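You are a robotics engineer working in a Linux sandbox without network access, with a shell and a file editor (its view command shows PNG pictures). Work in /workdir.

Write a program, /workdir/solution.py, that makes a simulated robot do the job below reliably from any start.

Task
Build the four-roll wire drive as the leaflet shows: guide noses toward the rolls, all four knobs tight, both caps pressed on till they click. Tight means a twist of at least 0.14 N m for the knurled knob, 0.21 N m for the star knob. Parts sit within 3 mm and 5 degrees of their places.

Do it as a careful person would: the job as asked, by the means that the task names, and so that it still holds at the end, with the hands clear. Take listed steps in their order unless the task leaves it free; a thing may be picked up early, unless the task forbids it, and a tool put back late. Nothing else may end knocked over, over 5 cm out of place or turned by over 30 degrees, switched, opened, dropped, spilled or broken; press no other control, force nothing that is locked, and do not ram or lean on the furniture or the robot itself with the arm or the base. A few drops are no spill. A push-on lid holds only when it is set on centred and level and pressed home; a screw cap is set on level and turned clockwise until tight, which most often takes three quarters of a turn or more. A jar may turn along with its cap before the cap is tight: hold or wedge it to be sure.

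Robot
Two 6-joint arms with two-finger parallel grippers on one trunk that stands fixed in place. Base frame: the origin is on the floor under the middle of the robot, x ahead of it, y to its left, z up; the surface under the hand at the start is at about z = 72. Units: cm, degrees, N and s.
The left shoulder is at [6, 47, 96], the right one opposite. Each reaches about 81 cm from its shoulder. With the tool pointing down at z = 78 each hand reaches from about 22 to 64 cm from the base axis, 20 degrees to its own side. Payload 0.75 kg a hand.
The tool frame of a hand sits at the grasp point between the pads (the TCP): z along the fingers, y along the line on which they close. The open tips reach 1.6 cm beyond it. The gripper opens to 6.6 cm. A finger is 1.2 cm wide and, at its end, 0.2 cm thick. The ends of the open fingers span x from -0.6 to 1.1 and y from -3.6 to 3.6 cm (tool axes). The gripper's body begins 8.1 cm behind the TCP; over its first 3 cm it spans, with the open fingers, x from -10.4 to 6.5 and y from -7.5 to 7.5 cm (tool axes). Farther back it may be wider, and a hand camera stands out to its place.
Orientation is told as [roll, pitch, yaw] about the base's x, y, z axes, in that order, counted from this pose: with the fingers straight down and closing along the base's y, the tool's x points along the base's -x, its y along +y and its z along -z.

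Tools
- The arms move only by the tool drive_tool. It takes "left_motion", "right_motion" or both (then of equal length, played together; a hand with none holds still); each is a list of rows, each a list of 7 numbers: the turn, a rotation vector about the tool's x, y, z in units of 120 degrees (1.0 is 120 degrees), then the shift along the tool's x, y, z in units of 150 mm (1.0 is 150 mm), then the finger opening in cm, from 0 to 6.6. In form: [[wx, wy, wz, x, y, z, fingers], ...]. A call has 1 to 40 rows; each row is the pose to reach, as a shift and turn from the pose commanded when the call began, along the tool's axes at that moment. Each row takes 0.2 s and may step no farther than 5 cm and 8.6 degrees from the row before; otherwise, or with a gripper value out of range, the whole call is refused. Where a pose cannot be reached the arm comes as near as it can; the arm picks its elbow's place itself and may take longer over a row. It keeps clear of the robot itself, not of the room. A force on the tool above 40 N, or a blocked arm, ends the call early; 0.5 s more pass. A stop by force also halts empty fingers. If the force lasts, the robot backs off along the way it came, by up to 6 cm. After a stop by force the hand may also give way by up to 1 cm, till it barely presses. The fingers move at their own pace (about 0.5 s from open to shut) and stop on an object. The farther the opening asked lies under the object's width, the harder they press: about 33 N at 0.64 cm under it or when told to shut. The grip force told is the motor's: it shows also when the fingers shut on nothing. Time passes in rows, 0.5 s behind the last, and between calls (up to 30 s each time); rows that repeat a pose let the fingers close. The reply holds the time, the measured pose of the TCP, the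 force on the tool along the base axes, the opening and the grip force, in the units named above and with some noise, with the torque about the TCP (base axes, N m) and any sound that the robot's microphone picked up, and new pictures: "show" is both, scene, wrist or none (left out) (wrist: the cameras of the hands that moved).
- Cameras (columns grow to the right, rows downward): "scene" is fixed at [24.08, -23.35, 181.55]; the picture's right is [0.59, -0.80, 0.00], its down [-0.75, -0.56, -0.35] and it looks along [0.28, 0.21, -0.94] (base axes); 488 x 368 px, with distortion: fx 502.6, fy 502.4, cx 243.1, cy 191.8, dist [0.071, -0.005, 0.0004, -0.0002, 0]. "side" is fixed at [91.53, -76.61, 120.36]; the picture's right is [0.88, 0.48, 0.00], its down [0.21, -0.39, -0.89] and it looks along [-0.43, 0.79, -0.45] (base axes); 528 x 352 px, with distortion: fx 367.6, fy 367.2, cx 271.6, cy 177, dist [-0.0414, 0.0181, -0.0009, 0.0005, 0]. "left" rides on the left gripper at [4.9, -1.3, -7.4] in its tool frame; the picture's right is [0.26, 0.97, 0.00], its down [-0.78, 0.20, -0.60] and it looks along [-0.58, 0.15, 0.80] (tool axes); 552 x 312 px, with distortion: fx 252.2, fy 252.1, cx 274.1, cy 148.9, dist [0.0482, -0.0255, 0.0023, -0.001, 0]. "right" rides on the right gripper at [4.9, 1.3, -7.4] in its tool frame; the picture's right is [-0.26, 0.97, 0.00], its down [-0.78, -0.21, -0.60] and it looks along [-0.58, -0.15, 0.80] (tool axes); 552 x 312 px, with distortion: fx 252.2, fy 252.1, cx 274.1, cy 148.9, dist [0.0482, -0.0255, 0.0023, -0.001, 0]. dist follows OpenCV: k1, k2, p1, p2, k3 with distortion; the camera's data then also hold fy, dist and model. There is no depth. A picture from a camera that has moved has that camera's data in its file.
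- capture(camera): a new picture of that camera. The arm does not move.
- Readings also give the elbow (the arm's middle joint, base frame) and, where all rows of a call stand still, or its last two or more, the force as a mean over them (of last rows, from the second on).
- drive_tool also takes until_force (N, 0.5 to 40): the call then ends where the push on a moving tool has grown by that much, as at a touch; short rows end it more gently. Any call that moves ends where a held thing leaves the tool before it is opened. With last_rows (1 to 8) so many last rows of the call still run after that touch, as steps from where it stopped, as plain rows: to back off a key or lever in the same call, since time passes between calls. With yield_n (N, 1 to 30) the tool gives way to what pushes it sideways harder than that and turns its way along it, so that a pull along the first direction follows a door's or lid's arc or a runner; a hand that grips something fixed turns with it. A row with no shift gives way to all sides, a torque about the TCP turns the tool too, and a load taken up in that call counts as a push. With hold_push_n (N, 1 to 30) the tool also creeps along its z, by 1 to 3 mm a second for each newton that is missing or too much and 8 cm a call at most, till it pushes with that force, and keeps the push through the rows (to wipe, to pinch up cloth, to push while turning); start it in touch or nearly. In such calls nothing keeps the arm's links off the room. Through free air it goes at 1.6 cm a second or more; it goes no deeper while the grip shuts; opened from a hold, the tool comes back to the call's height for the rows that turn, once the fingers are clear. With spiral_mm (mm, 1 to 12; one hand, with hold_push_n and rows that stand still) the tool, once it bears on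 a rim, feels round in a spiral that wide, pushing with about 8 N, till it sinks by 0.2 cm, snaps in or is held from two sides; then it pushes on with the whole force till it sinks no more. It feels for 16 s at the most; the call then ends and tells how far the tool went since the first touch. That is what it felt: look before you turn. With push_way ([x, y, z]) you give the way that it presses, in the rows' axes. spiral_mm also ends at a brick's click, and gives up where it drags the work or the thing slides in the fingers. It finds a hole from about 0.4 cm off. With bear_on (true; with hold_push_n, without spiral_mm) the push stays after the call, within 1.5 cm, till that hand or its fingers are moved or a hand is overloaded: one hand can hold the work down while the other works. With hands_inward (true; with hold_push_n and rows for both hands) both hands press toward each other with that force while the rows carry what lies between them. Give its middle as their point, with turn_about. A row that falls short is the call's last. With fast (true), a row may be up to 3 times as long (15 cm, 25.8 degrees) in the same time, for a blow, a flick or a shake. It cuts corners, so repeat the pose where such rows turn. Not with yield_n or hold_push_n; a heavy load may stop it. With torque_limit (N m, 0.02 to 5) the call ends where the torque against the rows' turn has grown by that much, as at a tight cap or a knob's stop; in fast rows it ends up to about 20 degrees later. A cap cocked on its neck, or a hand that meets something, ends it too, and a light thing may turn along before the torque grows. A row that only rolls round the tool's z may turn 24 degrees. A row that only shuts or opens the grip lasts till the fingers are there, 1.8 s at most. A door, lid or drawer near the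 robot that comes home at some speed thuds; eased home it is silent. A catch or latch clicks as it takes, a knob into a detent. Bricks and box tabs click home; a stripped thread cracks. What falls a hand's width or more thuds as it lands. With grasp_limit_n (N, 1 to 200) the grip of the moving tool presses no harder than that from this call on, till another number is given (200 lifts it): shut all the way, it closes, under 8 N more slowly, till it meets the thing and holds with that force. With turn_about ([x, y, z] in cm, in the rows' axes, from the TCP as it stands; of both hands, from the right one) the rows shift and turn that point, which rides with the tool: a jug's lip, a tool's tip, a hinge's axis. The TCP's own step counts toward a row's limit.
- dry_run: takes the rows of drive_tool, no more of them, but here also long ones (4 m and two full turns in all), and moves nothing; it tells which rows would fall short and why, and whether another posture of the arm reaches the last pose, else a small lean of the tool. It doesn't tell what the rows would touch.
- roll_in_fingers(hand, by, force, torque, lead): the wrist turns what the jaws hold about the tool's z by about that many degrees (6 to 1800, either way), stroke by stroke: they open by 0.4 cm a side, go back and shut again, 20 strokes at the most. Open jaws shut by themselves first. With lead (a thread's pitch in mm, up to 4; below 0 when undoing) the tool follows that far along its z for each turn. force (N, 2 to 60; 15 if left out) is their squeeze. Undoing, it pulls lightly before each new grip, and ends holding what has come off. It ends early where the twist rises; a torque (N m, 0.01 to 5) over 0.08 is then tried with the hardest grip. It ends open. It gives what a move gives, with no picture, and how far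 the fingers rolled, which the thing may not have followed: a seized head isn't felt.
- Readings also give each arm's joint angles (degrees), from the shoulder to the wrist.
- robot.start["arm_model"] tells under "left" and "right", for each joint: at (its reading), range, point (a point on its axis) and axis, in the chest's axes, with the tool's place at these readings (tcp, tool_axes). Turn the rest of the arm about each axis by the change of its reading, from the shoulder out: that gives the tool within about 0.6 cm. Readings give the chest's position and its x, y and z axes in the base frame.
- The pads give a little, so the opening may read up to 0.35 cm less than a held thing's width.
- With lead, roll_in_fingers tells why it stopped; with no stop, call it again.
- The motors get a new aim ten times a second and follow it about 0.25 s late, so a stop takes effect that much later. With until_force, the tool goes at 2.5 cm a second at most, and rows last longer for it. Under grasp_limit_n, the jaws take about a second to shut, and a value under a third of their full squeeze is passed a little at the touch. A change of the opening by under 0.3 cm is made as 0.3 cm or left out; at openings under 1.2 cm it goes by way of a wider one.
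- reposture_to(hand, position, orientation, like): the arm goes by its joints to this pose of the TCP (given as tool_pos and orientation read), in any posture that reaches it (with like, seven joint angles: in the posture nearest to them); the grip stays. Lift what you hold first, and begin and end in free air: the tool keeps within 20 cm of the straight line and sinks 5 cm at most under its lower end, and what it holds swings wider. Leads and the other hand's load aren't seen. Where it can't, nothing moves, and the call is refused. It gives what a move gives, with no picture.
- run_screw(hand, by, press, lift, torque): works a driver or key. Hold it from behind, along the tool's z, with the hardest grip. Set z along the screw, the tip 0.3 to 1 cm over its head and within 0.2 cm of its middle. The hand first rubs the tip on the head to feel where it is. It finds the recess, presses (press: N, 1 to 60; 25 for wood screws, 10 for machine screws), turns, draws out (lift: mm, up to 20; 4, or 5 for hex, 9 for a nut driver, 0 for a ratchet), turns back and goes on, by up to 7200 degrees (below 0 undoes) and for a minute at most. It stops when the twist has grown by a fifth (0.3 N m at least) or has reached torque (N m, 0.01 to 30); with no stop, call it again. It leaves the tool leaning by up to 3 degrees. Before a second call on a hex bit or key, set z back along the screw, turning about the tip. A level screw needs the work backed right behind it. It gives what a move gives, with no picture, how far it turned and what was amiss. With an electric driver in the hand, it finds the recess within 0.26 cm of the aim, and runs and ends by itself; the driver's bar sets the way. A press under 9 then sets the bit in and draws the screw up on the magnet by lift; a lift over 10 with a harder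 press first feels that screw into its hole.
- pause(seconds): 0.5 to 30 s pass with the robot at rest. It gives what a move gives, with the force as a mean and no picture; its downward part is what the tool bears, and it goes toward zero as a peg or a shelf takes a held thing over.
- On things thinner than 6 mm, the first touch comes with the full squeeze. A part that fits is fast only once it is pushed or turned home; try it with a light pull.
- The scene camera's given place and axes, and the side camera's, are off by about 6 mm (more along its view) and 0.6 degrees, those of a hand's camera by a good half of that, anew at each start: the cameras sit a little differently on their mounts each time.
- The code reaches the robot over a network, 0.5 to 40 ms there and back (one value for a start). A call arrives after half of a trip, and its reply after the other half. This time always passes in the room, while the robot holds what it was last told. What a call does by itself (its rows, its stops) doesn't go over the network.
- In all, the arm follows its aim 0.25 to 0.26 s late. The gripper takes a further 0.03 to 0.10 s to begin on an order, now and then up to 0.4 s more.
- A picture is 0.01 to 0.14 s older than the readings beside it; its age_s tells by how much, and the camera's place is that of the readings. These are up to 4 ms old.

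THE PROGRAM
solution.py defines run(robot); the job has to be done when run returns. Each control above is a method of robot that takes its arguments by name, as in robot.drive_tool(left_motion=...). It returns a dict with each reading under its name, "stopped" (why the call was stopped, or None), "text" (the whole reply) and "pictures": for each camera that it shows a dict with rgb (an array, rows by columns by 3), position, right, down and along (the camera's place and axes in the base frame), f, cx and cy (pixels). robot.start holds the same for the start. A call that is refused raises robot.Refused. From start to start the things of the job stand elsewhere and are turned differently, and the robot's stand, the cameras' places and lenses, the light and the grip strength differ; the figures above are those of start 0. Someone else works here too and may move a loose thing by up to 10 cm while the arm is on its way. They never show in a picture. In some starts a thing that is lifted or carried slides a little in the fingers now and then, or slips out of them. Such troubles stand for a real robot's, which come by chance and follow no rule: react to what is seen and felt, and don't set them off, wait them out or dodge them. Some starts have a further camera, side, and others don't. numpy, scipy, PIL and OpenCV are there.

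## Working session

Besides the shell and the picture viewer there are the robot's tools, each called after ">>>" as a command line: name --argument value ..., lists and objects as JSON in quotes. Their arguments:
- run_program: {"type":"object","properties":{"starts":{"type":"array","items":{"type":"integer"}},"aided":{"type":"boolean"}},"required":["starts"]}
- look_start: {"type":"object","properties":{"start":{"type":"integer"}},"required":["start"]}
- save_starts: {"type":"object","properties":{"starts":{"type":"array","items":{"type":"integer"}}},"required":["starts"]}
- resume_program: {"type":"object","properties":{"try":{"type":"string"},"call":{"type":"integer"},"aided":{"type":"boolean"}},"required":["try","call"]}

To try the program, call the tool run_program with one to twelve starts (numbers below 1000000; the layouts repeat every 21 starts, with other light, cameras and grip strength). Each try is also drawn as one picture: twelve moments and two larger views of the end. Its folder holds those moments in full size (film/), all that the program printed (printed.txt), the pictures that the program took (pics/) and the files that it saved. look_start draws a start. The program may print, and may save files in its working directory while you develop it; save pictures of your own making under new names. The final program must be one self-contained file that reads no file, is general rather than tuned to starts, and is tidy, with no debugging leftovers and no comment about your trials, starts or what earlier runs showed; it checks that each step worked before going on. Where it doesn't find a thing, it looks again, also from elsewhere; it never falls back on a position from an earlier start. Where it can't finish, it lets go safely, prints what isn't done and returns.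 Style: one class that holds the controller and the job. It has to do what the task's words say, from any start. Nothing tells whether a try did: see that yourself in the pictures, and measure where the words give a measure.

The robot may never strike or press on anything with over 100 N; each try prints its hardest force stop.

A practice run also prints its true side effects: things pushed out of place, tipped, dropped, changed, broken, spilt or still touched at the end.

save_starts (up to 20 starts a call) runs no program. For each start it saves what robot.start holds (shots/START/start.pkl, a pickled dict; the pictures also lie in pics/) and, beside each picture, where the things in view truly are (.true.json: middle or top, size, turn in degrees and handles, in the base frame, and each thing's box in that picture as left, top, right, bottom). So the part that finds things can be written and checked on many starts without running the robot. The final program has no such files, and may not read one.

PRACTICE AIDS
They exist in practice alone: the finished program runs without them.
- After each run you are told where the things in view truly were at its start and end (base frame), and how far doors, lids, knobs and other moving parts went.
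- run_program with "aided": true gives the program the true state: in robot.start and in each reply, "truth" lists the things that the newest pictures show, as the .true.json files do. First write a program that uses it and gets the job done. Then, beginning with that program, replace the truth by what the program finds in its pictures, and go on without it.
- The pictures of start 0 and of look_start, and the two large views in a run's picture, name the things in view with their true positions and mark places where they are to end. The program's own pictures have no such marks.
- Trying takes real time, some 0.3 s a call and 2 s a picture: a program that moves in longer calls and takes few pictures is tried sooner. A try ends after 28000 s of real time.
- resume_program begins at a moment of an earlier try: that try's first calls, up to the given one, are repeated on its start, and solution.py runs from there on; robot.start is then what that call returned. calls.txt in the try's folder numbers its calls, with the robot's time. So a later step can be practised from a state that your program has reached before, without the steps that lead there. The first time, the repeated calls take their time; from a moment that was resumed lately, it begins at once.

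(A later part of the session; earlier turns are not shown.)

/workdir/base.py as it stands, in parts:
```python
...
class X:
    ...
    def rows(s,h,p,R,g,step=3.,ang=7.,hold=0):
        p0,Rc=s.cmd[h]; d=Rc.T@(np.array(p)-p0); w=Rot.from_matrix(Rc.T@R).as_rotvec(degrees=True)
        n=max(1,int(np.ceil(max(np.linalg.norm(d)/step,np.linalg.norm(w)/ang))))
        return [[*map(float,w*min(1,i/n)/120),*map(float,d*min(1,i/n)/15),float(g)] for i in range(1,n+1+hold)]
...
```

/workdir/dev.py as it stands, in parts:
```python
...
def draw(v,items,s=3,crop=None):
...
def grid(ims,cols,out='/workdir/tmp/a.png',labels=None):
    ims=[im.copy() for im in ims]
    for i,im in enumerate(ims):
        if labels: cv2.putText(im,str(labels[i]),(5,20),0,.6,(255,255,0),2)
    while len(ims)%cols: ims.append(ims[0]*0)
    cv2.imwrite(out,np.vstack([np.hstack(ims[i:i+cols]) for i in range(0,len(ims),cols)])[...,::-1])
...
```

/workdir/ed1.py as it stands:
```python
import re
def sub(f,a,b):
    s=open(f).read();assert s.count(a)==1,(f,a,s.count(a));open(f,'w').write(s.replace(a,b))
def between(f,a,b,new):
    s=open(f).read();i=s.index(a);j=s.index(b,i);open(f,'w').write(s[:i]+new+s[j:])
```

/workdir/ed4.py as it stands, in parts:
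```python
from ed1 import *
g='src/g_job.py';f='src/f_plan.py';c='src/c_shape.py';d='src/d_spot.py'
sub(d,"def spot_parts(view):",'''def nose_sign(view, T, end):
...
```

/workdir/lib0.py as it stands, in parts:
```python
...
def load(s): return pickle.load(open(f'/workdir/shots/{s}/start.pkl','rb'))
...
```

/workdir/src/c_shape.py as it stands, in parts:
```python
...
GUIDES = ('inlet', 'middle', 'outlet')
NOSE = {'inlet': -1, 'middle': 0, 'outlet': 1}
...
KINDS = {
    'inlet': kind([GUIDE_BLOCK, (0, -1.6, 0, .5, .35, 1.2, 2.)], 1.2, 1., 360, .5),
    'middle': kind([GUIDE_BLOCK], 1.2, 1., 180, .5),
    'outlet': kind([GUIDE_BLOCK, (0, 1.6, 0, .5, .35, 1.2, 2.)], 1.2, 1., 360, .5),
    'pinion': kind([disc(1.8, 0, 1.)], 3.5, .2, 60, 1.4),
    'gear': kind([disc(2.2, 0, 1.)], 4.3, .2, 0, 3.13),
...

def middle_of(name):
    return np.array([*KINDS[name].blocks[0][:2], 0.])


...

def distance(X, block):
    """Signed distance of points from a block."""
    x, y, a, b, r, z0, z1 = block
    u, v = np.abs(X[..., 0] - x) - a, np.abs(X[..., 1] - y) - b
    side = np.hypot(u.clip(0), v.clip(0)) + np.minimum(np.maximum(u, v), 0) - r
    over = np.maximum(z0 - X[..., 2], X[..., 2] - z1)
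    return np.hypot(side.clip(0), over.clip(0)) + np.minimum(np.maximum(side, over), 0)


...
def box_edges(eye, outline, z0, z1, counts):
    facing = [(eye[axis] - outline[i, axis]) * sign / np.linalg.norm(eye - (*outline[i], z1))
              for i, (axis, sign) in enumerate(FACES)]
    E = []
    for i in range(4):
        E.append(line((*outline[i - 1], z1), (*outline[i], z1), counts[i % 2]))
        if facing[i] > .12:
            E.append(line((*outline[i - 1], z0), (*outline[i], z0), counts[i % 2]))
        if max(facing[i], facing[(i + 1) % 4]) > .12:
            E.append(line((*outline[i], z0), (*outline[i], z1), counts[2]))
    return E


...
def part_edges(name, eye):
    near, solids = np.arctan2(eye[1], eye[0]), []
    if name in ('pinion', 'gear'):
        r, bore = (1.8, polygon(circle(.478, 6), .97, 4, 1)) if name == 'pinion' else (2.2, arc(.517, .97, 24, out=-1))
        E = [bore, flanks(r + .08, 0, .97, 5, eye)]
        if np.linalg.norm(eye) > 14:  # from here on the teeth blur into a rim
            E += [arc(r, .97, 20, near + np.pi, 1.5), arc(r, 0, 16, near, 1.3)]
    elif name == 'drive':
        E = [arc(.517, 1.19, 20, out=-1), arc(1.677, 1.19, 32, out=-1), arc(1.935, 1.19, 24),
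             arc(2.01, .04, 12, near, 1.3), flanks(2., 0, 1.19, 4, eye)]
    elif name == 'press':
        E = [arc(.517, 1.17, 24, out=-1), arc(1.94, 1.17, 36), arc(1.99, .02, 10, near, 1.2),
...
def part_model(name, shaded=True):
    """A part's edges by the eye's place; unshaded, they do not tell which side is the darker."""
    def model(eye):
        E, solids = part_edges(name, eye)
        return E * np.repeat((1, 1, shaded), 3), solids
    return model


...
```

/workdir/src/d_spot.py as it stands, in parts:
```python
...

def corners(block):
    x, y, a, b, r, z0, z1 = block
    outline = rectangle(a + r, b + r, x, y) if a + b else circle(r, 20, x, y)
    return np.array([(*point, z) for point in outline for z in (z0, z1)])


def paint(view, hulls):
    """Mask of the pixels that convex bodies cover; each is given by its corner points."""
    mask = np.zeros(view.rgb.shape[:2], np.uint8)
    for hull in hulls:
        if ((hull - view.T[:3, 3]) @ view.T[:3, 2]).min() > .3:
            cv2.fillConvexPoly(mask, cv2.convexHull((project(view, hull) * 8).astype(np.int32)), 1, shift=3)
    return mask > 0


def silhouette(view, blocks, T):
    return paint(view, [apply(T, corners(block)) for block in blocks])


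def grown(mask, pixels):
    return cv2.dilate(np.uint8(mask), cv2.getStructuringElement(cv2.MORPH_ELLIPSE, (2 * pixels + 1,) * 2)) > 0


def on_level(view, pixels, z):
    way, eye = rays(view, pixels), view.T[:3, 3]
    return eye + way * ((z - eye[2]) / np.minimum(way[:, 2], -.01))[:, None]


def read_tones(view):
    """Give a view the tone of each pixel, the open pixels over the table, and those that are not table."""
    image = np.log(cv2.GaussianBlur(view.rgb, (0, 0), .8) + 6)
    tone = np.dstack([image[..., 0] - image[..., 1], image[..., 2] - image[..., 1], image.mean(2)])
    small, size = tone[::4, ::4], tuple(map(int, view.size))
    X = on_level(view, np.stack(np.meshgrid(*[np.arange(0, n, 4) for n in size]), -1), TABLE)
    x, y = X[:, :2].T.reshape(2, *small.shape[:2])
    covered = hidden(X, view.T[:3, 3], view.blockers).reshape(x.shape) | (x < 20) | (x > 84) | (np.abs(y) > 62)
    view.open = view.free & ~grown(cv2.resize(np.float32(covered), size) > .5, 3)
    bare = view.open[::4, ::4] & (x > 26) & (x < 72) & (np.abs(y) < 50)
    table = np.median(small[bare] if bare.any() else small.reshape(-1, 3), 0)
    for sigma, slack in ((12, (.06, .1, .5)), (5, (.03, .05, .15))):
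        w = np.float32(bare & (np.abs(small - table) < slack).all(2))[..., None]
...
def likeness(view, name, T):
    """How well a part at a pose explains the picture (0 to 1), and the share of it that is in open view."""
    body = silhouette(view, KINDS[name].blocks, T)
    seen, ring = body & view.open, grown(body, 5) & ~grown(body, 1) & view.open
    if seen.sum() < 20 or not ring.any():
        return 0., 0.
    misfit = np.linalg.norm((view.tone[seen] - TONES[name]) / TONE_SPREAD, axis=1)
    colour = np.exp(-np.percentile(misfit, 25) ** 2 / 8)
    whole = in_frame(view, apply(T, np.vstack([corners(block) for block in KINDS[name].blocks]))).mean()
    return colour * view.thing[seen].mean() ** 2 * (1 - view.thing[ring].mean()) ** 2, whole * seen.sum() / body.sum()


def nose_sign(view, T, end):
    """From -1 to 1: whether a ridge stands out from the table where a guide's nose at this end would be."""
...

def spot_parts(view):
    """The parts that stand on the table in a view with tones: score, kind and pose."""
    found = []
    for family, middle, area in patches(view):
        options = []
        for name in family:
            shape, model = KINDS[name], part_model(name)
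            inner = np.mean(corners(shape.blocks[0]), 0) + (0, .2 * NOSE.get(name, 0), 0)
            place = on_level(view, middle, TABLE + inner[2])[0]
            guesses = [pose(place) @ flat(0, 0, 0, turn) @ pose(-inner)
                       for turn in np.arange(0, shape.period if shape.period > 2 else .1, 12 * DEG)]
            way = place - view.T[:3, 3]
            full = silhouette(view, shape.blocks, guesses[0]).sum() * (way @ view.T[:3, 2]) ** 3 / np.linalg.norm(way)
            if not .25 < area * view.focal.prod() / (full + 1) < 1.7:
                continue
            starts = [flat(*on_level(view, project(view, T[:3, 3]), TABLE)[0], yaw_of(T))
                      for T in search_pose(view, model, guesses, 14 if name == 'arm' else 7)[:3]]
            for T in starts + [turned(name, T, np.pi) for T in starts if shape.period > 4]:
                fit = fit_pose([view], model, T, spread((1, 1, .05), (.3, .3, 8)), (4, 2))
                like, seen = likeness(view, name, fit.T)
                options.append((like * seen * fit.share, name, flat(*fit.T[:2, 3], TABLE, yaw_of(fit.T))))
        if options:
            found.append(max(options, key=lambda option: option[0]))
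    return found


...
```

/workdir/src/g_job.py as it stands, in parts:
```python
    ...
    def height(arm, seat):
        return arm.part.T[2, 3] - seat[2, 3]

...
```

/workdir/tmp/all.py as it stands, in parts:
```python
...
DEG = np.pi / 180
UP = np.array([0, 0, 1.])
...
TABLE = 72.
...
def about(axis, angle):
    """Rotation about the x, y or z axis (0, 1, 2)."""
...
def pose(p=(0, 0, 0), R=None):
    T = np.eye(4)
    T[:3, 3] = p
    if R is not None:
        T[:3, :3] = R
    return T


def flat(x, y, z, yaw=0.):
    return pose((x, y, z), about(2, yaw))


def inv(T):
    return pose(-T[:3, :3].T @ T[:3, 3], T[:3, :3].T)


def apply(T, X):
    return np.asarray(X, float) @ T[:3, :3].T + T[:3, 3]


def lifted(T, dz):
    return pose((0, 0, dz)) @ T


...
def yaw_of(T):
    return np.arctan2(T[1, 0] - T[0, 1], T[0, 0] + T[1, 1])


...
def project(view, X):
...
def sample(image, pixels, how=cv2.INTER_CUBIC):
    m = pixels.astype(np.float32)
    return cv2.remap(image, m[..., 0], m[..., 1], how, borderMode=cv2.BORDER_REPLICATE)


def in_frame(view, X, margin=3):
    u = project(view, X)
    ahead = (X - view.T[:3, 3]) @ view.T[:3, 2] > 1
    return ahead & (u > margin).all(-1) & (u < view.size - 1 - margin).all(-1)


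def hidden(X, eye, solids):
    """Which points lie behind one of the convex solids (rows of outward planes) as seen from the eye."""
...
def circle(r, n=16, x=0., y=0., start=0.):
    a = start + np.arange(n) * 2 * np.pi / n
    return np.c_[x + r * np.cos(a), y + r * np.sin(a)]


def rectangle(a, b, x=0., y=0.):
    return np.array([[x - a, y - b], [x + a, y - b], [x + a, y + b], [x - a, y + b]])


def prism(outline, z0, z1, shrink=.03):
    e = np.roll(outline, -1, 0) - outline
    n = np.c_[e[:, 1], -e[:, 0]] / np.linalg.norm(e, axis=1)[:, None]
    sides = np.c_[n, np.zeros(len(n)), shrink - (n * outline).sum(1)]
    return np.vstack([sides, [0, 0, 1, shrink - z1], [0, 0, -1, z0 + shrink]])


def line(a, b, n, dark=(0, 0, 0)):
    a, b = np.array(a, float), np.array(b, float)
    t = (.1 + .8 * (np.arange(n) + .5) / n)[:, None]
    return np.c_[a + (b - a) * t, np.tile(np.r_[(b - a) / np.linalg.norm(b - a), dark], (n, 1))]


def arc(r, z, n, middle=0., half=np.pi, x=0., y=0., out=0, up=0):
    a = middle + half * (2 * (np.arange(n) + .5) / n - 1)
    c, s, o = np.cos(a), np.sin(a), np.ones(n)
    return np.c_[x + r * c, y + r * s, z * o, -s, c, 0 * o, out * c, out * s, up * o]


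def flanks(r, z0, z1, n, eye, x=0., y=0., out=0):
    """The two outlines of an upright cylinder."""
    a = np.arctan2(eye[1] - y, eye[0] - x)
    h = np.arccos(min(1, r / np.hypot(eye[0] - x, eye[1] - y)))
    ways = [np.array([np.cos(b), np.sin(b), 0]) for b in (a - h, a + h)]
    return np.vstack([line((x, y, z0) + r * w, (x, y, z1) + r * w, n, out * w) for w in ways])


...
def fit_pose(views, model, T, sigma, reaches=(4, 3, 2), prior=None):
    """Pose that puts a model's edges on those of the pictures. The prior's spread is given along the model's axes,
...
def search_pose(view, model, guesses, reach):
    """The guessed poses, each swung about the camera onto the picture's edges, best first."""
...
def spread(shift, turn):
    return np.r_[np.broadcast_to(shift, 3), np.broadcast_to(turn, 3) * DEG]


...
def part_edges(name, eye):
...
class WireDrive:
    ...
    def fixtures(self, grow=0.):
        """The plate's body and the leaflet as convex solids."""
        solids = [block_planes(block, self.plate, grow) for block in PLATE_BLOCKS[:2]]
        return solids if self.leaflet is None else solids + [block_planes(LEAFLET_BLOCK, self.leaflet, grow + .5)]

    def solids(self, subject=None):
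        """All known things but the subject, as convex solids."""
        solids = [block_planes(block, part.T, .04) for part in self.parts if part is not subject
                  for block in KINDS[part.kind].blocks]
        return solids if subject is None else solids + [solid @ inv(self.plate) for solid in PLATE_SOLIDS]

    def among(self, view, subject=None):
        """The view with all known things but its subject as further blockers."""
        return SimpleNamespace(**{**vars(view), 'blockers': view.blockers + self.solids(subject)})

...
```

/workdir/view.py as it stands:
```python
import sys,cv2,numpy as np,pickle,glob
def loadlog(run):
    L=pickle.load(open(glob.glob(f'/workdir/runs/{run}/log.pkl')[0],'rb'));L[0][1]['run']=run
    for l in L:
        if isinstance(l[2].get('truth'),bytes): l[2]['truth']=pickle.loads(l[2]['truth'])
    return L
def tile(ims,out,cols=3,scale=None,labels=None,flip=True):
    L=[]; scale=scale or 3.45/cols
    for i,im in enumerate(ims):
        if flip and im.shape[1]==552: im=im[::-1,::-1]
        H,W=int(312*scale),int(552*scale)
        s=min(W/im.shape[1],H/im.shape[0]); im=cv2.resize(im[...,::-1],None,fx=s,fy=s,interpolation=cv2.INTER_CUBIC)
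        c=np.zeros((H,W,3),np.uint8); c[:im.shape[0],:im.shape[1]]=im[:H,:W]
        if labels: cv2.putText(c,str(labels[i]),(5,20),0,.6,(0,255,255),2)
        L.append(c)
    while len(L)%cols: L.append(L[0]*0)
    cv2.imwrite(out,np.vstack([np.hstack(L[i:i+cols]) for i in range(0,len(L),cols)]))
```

View /workdir/tmp/a.png

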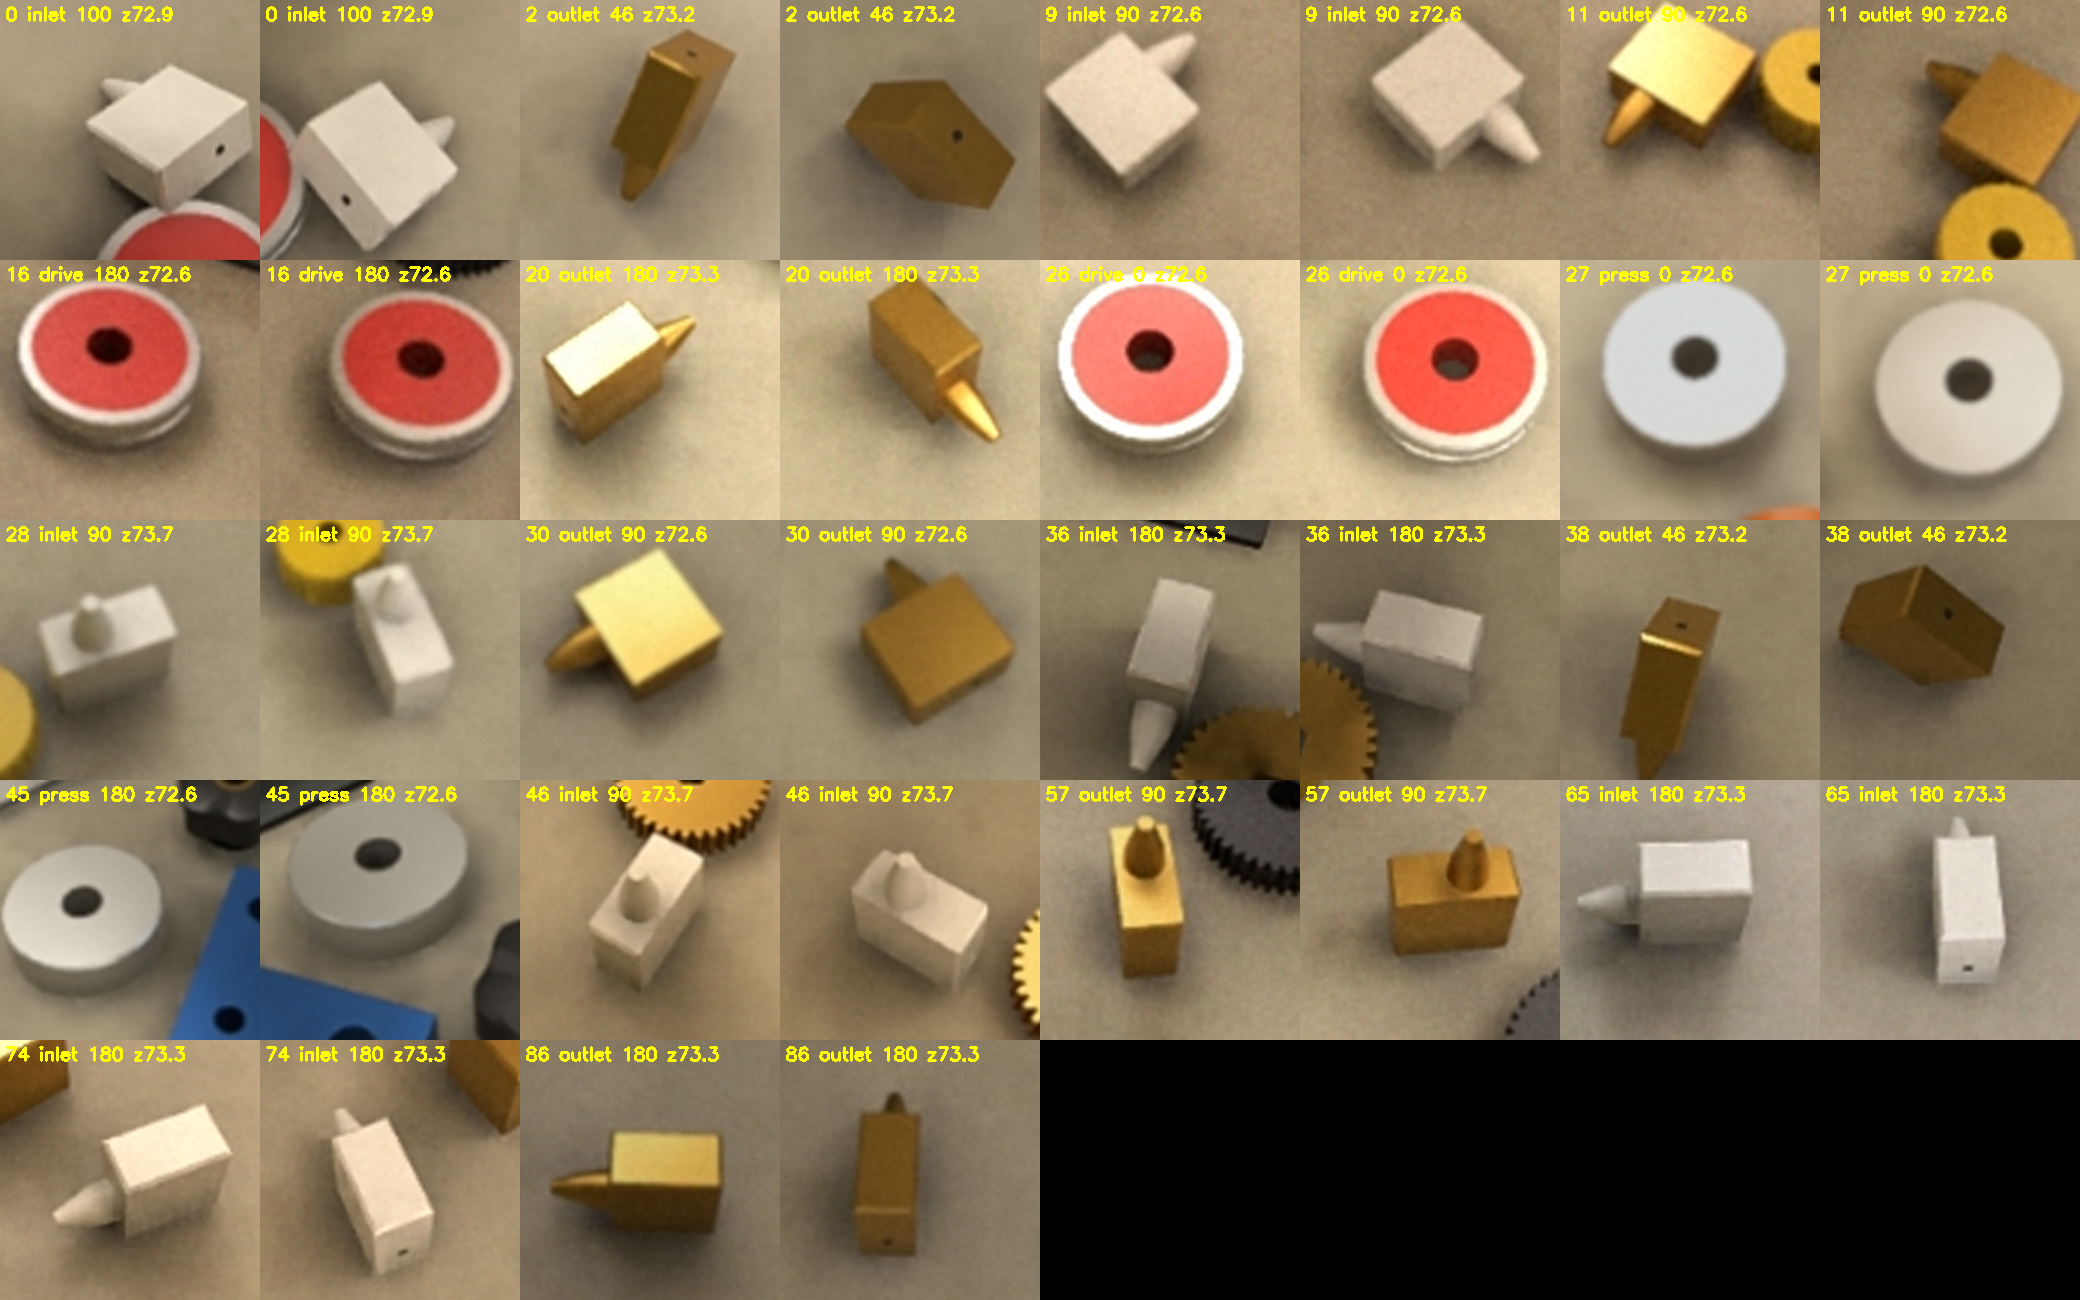

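```bash
cd /workdir && cp -r src old/src_0420 && cat > ed5.py <<'E'
from ed1 import *
g='src/g_job.py';f='src/f_plan.py';c='src/c_shape.py';d='src/d_spot.py'
between(c,"def middle_of(","def distance(",'''def corners(block):
    x, y, a, b, r, z0, z1 = block
    outline = rectangle(a + r, b + r, x, y) if a + b else circle(r, 20, x, y)
    return np.array([(*point, z) for point in outline for z in (z0, z1)])


def hull_of(name, T):
    return apply(T, np.vstack([corners(block) for block in KINDS[name].blocks]))


def middle_of(name, T):
    return apply(T, corners(KINDS[name].blocks[0]).mean(0))


def turned(name, T, angle):
    """A part's pose after a turn about the upright through its middle."""
    return flat(*middle_of(name, T), angle) @ pose(-middle_of(name, T)) @ T


def grounded(name, T):
    """A part's pose, raised or lowered till it touches the table."""
    return lifted(T, TABLE - hull_of(name, T)[:, 2].min())


def rests(name):
    """The ways in which a part can lie on the table, as far as they look different; the first is upright."""
    tips = {'cap': (0, 90, 180), 'star': (0, 54, 90, 180), 'arm': (0, 90, -90), 'middle': (0, 90, 180),
            'inlet': (0, -90, 180, 47, 149), 'outlet': (0, 90, 180, -47, -149)}.get(name, (0, 90))
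    sides = (90, -90)[:(name in GUIDES) + abs(NOSE.get(name, 0))]
    return [about(0, tip * DEG) for tip in tips] + [about(1, side * DEG) for side in sides]


def at_rest(name, T):
    """A pose tipped about its origin into the nearest way to lie."""
    R = max(rests(name), key=lambda R: R[2] @ T[2, :3])
    return flat(*T[:3, 3], yaw_of(T[:3, :3] @ R.T)) @ pose(R=R)


def rest_poses(name, place, fallen):
    """Poses of a part with its middle over a place on the table, at all turns: upright or, if fallen, any way."""
    for R in rests(name) if fallen else [np.eye(3)]:
        period = KINDS[name].period if abs(R[2, 2]) > .99 else 2 * np.pi
        T = grounded(name, pose(place - middle_of(name, pose(R=R)), R))
        yield from (turned(name, T, turn) for turn in np.arange(0, period if period > 2 else .1, 12 * DEG))


''')
between(d,"def corners(block):","def paint(","")
sub(d,"in_frame(view, apply(T, np.vstack([corners(block) for block in KINDS[name].blocks]))).mean()","in_frame(view, hull_of(name, T)).mean()")
sub(c,"""        E.append(line((*outline[i - 1], z1), (*outline[i], z1), counts[i % 2]))
        if facing[i] > .12:
            E.append(line((*outline[i - 1], z0), (*outline[i], z0), counts[i % 2]))
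""","""        E += [line((*outline[i - 1], z), (*outline[i], z), counts[i % 2])
              for z, open_face in ((z1, eye[2] > z1), (z0, eye[2] < z0)) if open_face or facing[i] > .12]
""")
sub(c,"""    if name in ('pinion', 'gear'):
        r, bore""","""    if eye[2] < KINDS[name].height and name not in GUIDES + ('arm',):  # from the side or from below
        E = []
        for *_, r, z0, z1 in KINDS[name].blocks:
            E += [flanks(r, z0, z1, 5, eye), arc(r, z1 - .1, 12, near, 1.3),
                  arc(r, z0, 28) if eye[2] < z0 else arc(r, z0, 12, near, 1.3)]
            solids.append(prism(circle(r), z0, z1, .15))
    elif name in ('pinion', 'gear'):
        r, bore""")
sub(d,"def spot_parts(view):",'''def hole_sign(view, name, T):
    """From -1 to 1: whether the hole that a guide or cap at this pose would show is there."""
    holes = ([(np.array((0, end * 1.1, 1.6)), (0, end, 0), .3) for end in (-1, 1) if end != NOSE[name]]
             if name in GUIDES else [(np.zeros(3), -UP, .65)] * (name == 'cap'))
    way, grey = apply(inv(T), view.T[:3, 3]), np.log(cv2.GaussianBlur(view.rgb.mean(2), (0, 0), .6) + 8)
    for place, normal, radius in holes:
        facing = (way - place) @ normal / np.linalg.norm(way - place)
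        ring = radius * circle(1, 12) @ [(1, 0, 0), np.cross(normal, (1, 0, 0))]
        X = apply(T, place + np.multiply.outer((0, .3, 1), ring))
        if facing > .2 and in_frame(view, X).all() and not hidden(X[2], view.T[:3, 3], view.blockers).any():
            shades = sample(grey, project(view, X))
            depth = np.percentile(shades[2], 25) - shades[:2].min()
            return np.clip((depth - .12) / .12, -1, 1) * min((facing - .2) / .3, 1)
    return 0.


def fit_resting(views, name, T, give, reaches, prior=None, shaded=True):
    """Fit a part that lies still: its place, its turn and, within `give`, its height."""
    errors = np.kron(np.eye(2), T[:3, :3].T) * spread((1, 1, give), (.4, .4, 8))
    fit = fit_pose(views, part_model(name, shaded), T, errors, reaches, prior)
    fit.T = at_rest(name, fit.T)
    return fit


def spot_parts(view):''')
E
python ed5.py && cat > t77.py <<'E'
import dev,sys,pickle,time
from dev import *
from multiprocessing import Pool
dev.say=lambda *a:None
cases=pickle.load(open('tmp/falls.pkl','rb'))
def work(i):
    c=cases[i];name=c['name'];W=WireDrive.__new__(WireDrive);vars(W).update(c['W']);place=np.array(c['t']['centre'])
    Ts=list(rest_poses(name,place,True));out=[];t0=time.time()
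    for v in c['views'][1:]:
        v=W.among(v);v.blockers+=W.fixtures();read_tones(v);rows=[]
        for T in Ts:
            S=search_pose(v,part_model(name),[T],34)
            if not S: rows.append((0,0,0,0,0,0,T));continue
            S=at_rest(name,S[0]);S[:3,3]=on_level(v,project(v,S[:3,3]),T[2,3])[0]
            f=fit_resting([v],name,S,.3,(5,3,2))
            like,seen=likeness(v,name,f.T)
            rows.append((f.share,f.count,like,seen,hole_sign(v,name,f.T),nose_sign(v,f.T,NOSE[name]) if NOSE.get(name) else 0,f.T))
        out.append(rows)
    return Ts,out,time.time()-t0
if __name__=='__main__':
    idx=[i for i,c in enumerate(cases) if len(c['views'])==3]
    with Pool(6) as p: res=dict(zip(idx,p.map(work,idx,1)))
    pickle.dump(res,open('tmp/fits.pkl','wb'));print(max(r[2] for r in res.values()))
E
nproc; OMP_NUM_THREADS=1 python t77.py
```

```text
2
36.16170144081116
```

```bash
cd /workdir && cat > t78.py <<'E'
import dev,sys,pickle
from dev import *
cases=pickle.load(open('tmp/falls.pkl','rb'));res=pickle.load(open('tmp/fits.pkl','rb'))
def score(A,w): return A[:,0]+w[0]*A[:,2]+w[1]*A[:,4]+w[2]*A[:,5]
def cls(name,T):
    tilt=np.arccos(np.clip(T[2,2],-1,1))/DEG
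    return round(tilt),('side' if abs(T[2,0])>.9 else 'end') if name in GUIDES and abs(tilt-90)<5 else ''
def truecls(c):
    t=c['t'];tilt=t['tilt'];tilt=90 if 80<tilt<101 else 47 if tilt==46 else tilt
    if c['name'] not in GUIDES+('cap','star','arm'): tilt%=180
    return tilt,('side' if t['centre'][2]<73 else 'end') if c['name'] in GUIDES and tilt==90 else ''
def evaluate(w,show=False):
    out=[];best={}
    for i,(Ts,views,_) in res.items():
        c=cases[i];S=sum(score(np.array([r[:6] for r in rows],float),w) for rows in views);k=S.argmax();T=views[-1][k][6]
        other=[S[j] for j in range(len(Ts)) if views[-1][j][6][:3,2]@T[:3,2]<.85 and views[0][j][6][:3,2]@views[0][k][6][:3,2]<.85]
        ok=cls(c['name'],Ts[k])==truecls(c);m=S[k]-max(other);out.append((ok,m));best[i]=k
        if show and (c['name'] in GUIDES+('cap','knurl') and c['t']['tilt'] or not ok or m<.3): print(i,c['name'],truecls(c),cls(c['name'],Ts[k]),'' if ok else 'WRONG','margin %.2f'%m,*[np.array(rows[k][:6])[[0,2,4,5]] for rows in views])
    return out,best
if __name__=='__main__':
    for w in ((0,0,0),(.5,0,0),(1,0,0),(.5,.15,0),(.5,.15,.1),(1,.2,.1),(1,.3,.15)):
        o,_=evaluate(w);print(w,sum(not a for a,m in o),sorted(round(m,2) for a,m in o if not a),np.percentile([m for a,m in o if a],(5,15,50)))
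    _,best=evaluate((1,.2,.1),True);ims=[];lab=[]
    for i,k in best.items():
        c=cases[i]
        if c['t']['tilt']%180>5 or c['t']['tilt']==180 and c['name'] in GUIDES:
            for v,rows in zip(c['views'][1:],res[i][1]):
                T=rows[k][6];m=lambda eye:(np.vstack([part_edges(c['name'],eye)[0]]),part_edges(c['name'],eye)[1]);v.blockers=[]
                im=draw(v,[(m,T,(255,0,0)),(lambda eye:(line((0,0,0),(0,0,-1.5),12),[]),T,(0,0,255))],3,(middle_of(c['name'],T),100));ims.append(im);lab.append(i)
    grid(ims,10,labels=lab)
E
python t78.py
```

```text
(0, 0, 0) 9 [np.float64(0.02), np.float64(0.02), np.float64(0.02), np.float64(0.04), np.float64(0.04), np.float64(0.04), np.float64(0.06), np.float64(0.06), np.float64(0.26)] [0.00 0.05 0.50]
(0.5, 0, 0) 8 [np.float64(0.03), np.float64(0.03), np.float64(0.05), np.float64(0.06), np.float64(0.06), np.float64(0.1), np.float64(0.1), np.float64(0.2)] [0.01 0.08 0.76]
(1, 0, 0) 8 [np.float64(0.03), np.float64(0.03), np.float64(0.06), np.float64(0.09), np.float64(0.1), np.float64(0.13), np.float64(0.15), np.float64(0.16)] [0.03 0.11 0.85]
(0.5, 0.15, 0) 1 [np.float64(0.18)] [0.07 0.20 0.73]
(0.5, 0.15, 0.1) 0 [] [0.07 0.20 0.73]
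(1, 0.2, 0.1) 0 [] [0.11 0.26 0.84]
(1, 0.3, 0.15) 0 [] [0.13 0.34 0.88]
0 inlet (90, 'side') (90, 'side')  margin 0.02 [0.50 0.31 0.00 0.00] [0.53 0.56 0.00 1.00]
2 outlet (47, '') (47, '')  margin 0.76 [0.85 0.39 0.37 1.00] [0.88 0.65 1.00 0.00]
5 knurl (0, '') (0, '')  margin 1.30 [0.89 0.70 0.00 0.00] [0.82 0.83 0.00 0.00]
9 inlet (90, 'side') (90, 'side')  margin 0.35 [0.85 0.54 0.00 1.00] [0.79 0.64 0.00 1.00]
10 middle (90, 'end') (90, 'end')  margin 0.79 [0.91 0.50 1.00 0.00] [0.89 0.69 1.00 0.00]
11 outlet (90, 'side') (90, 'side')  margin 0.24 [0.59 0.11 0.00 0.84] [0.84 0.32 0.00 1.00]
13 knurl (90, '') (90, '')  margin 0.05 [0.88 0.80 0.00 0.00] [0.77 0.88 0.00 0.00]
19 middle (90, 'side') (90, 'side')  margin 0.08 [0.93 0.61 0.00 0.00] [0.93 0.73 0.26 0.00]
20 outlet (180, '') (180, '')  margin 0.23 [0.79 0.41 0.00 0.07] [0.88 0.51 0.00 1.00]
21 cap (90, '') (90, '')  margin 0.40 [0.93 0.68 0.00 0.00] [0.89 0.82 0.00 0.00]
22 knurl (90, '') (90, '')  margin 0.31 [0.92 0.55 0.00 0.00] [0.94 0.68 0.00 0.00]
28 inlet (90, 'end') (90, 'end')  margin 0.12 [0.85 0.13 0.00 0.00] [0.79 0.24 0.00 0.00]
29 middle (90, 'side') (90, 'side')  margin 0.00 [ 0.93  0.55 -0.08  0.00] [ 0.91  0.74 -0.01  0.00]
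30 outlet (90, 'side') (90, 'side')  margin 0.40 [0.72 0.12 0.00 0.64] [0.88 0.53 0.06 1.00]
31 cap (180, '') (180, '')  margin 0.59 [0.98 0.64 1.00 0.00] [0.92 0.86 1.00 0.00]
36 inlet (180, '') (180, '')  margin 0.34 [0.91 0.32 0.00 1.00] [0.91 0.37 0.00 1.00]
37 middle (90, 'end') (90, 'end')  margin 0.73 [0.89 0.61 1.00 0.00] [0.88 0.72 1.00 0.00]
38 outlet (47, '') (47, '')  margin 0.96 [0.80 0.46 0.57 1.00] [0.93 0.66 1.00 0.00]
39 cap (180, '') (180, '')  margin 0.48 [0.90 0.82 1.00 0.00] [0.94 0.87 1.00 0.00]
46 inlet (90, 'end') (90, 'end')  margin 0.15 [0.94 0.15 0.00 0.00] [0.90 0.24 0.00 0.00]
47 middle (90, 'end') (90, 'end')  margin 0.85 [0.91 0.42 1.00 0.00] [0.86 0.79 1.00 0.00]
48 cap (90, '') (90, '')  margin 0.18 [0.82 0.80 0.00 0.00] [0.67 0.71 0.31 0.00]
56 middle (0, '') (0, '')  margin 0.22 [0.86 0.46 0.65 0.00] [0.96 0.73 0.00 0.00]
57 outlet (90, 'end') (90, 'end')  margin 0.33 [0.89 0.44 0.00 0.00] [0.96 0.61 0.00 0.00]
58 cap (0, '') (0, '')  margin 0.27 [0.86 0.82 0.00 0.00] [0.86 0.83 0.00 0.00]
61 star (0, '') (0, '')  margin 0.04 [0.54 0.33 0.00 0.00] [0.50 0.48 0.00 0.00]
65 inlet (180, '') (180, '')  margin 0.55 [ 0.88  0.09  0.00 -0.73] [0.96 0.50 0.48 0.28]
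66 middle (90, 'end') (90, 'end')  margin 0.79 [0.95 0.65 1.00 0.00] [0.98 0.76 1.00 0.00]
69 knurl (0, '') (0, '')  margin 1.13 [0.83 0.73 0.00 0.00] [0.76 0.71 0.00 0.00]
74 inlet (180, '') (180, '')  margin 0.44 [0.82 0.19 0.00 1.00] [0.94 0.37 0.31 0.67]
75 middle (90, 'end') (90, 'end')  margin 0.77 [0.93 0.58 1.00 0.00] [0.89 0.75 1.00 0.00]
77 cap (180, '') (180, '')  margin 0.53 [0.90 0.90 1.00 0.00] [0.92 0.89 1.00 0.00]
84 inlet (0, '') (0, '')  margin 0.16 [ 0.60  0.22 -0.02  1.00] [0.82 0.29 0.00 1.00]
85 middle (90, 'side') (90, 'side')  margin 0.20 [0.98 0.60 0.41 0.00] [0.98 0.80 0.00 0.00]
86 outlet (180, '') (180, '')  margin 0.56 [0.72 0.54 0.00 1.00] [0.93 0.55 0.46 0.33]
87 cap (0, '') (0, '')  margin 0.25 [0.86 0.80 0.00 0.00] [0.86 0.79 0.00 0.00]
```

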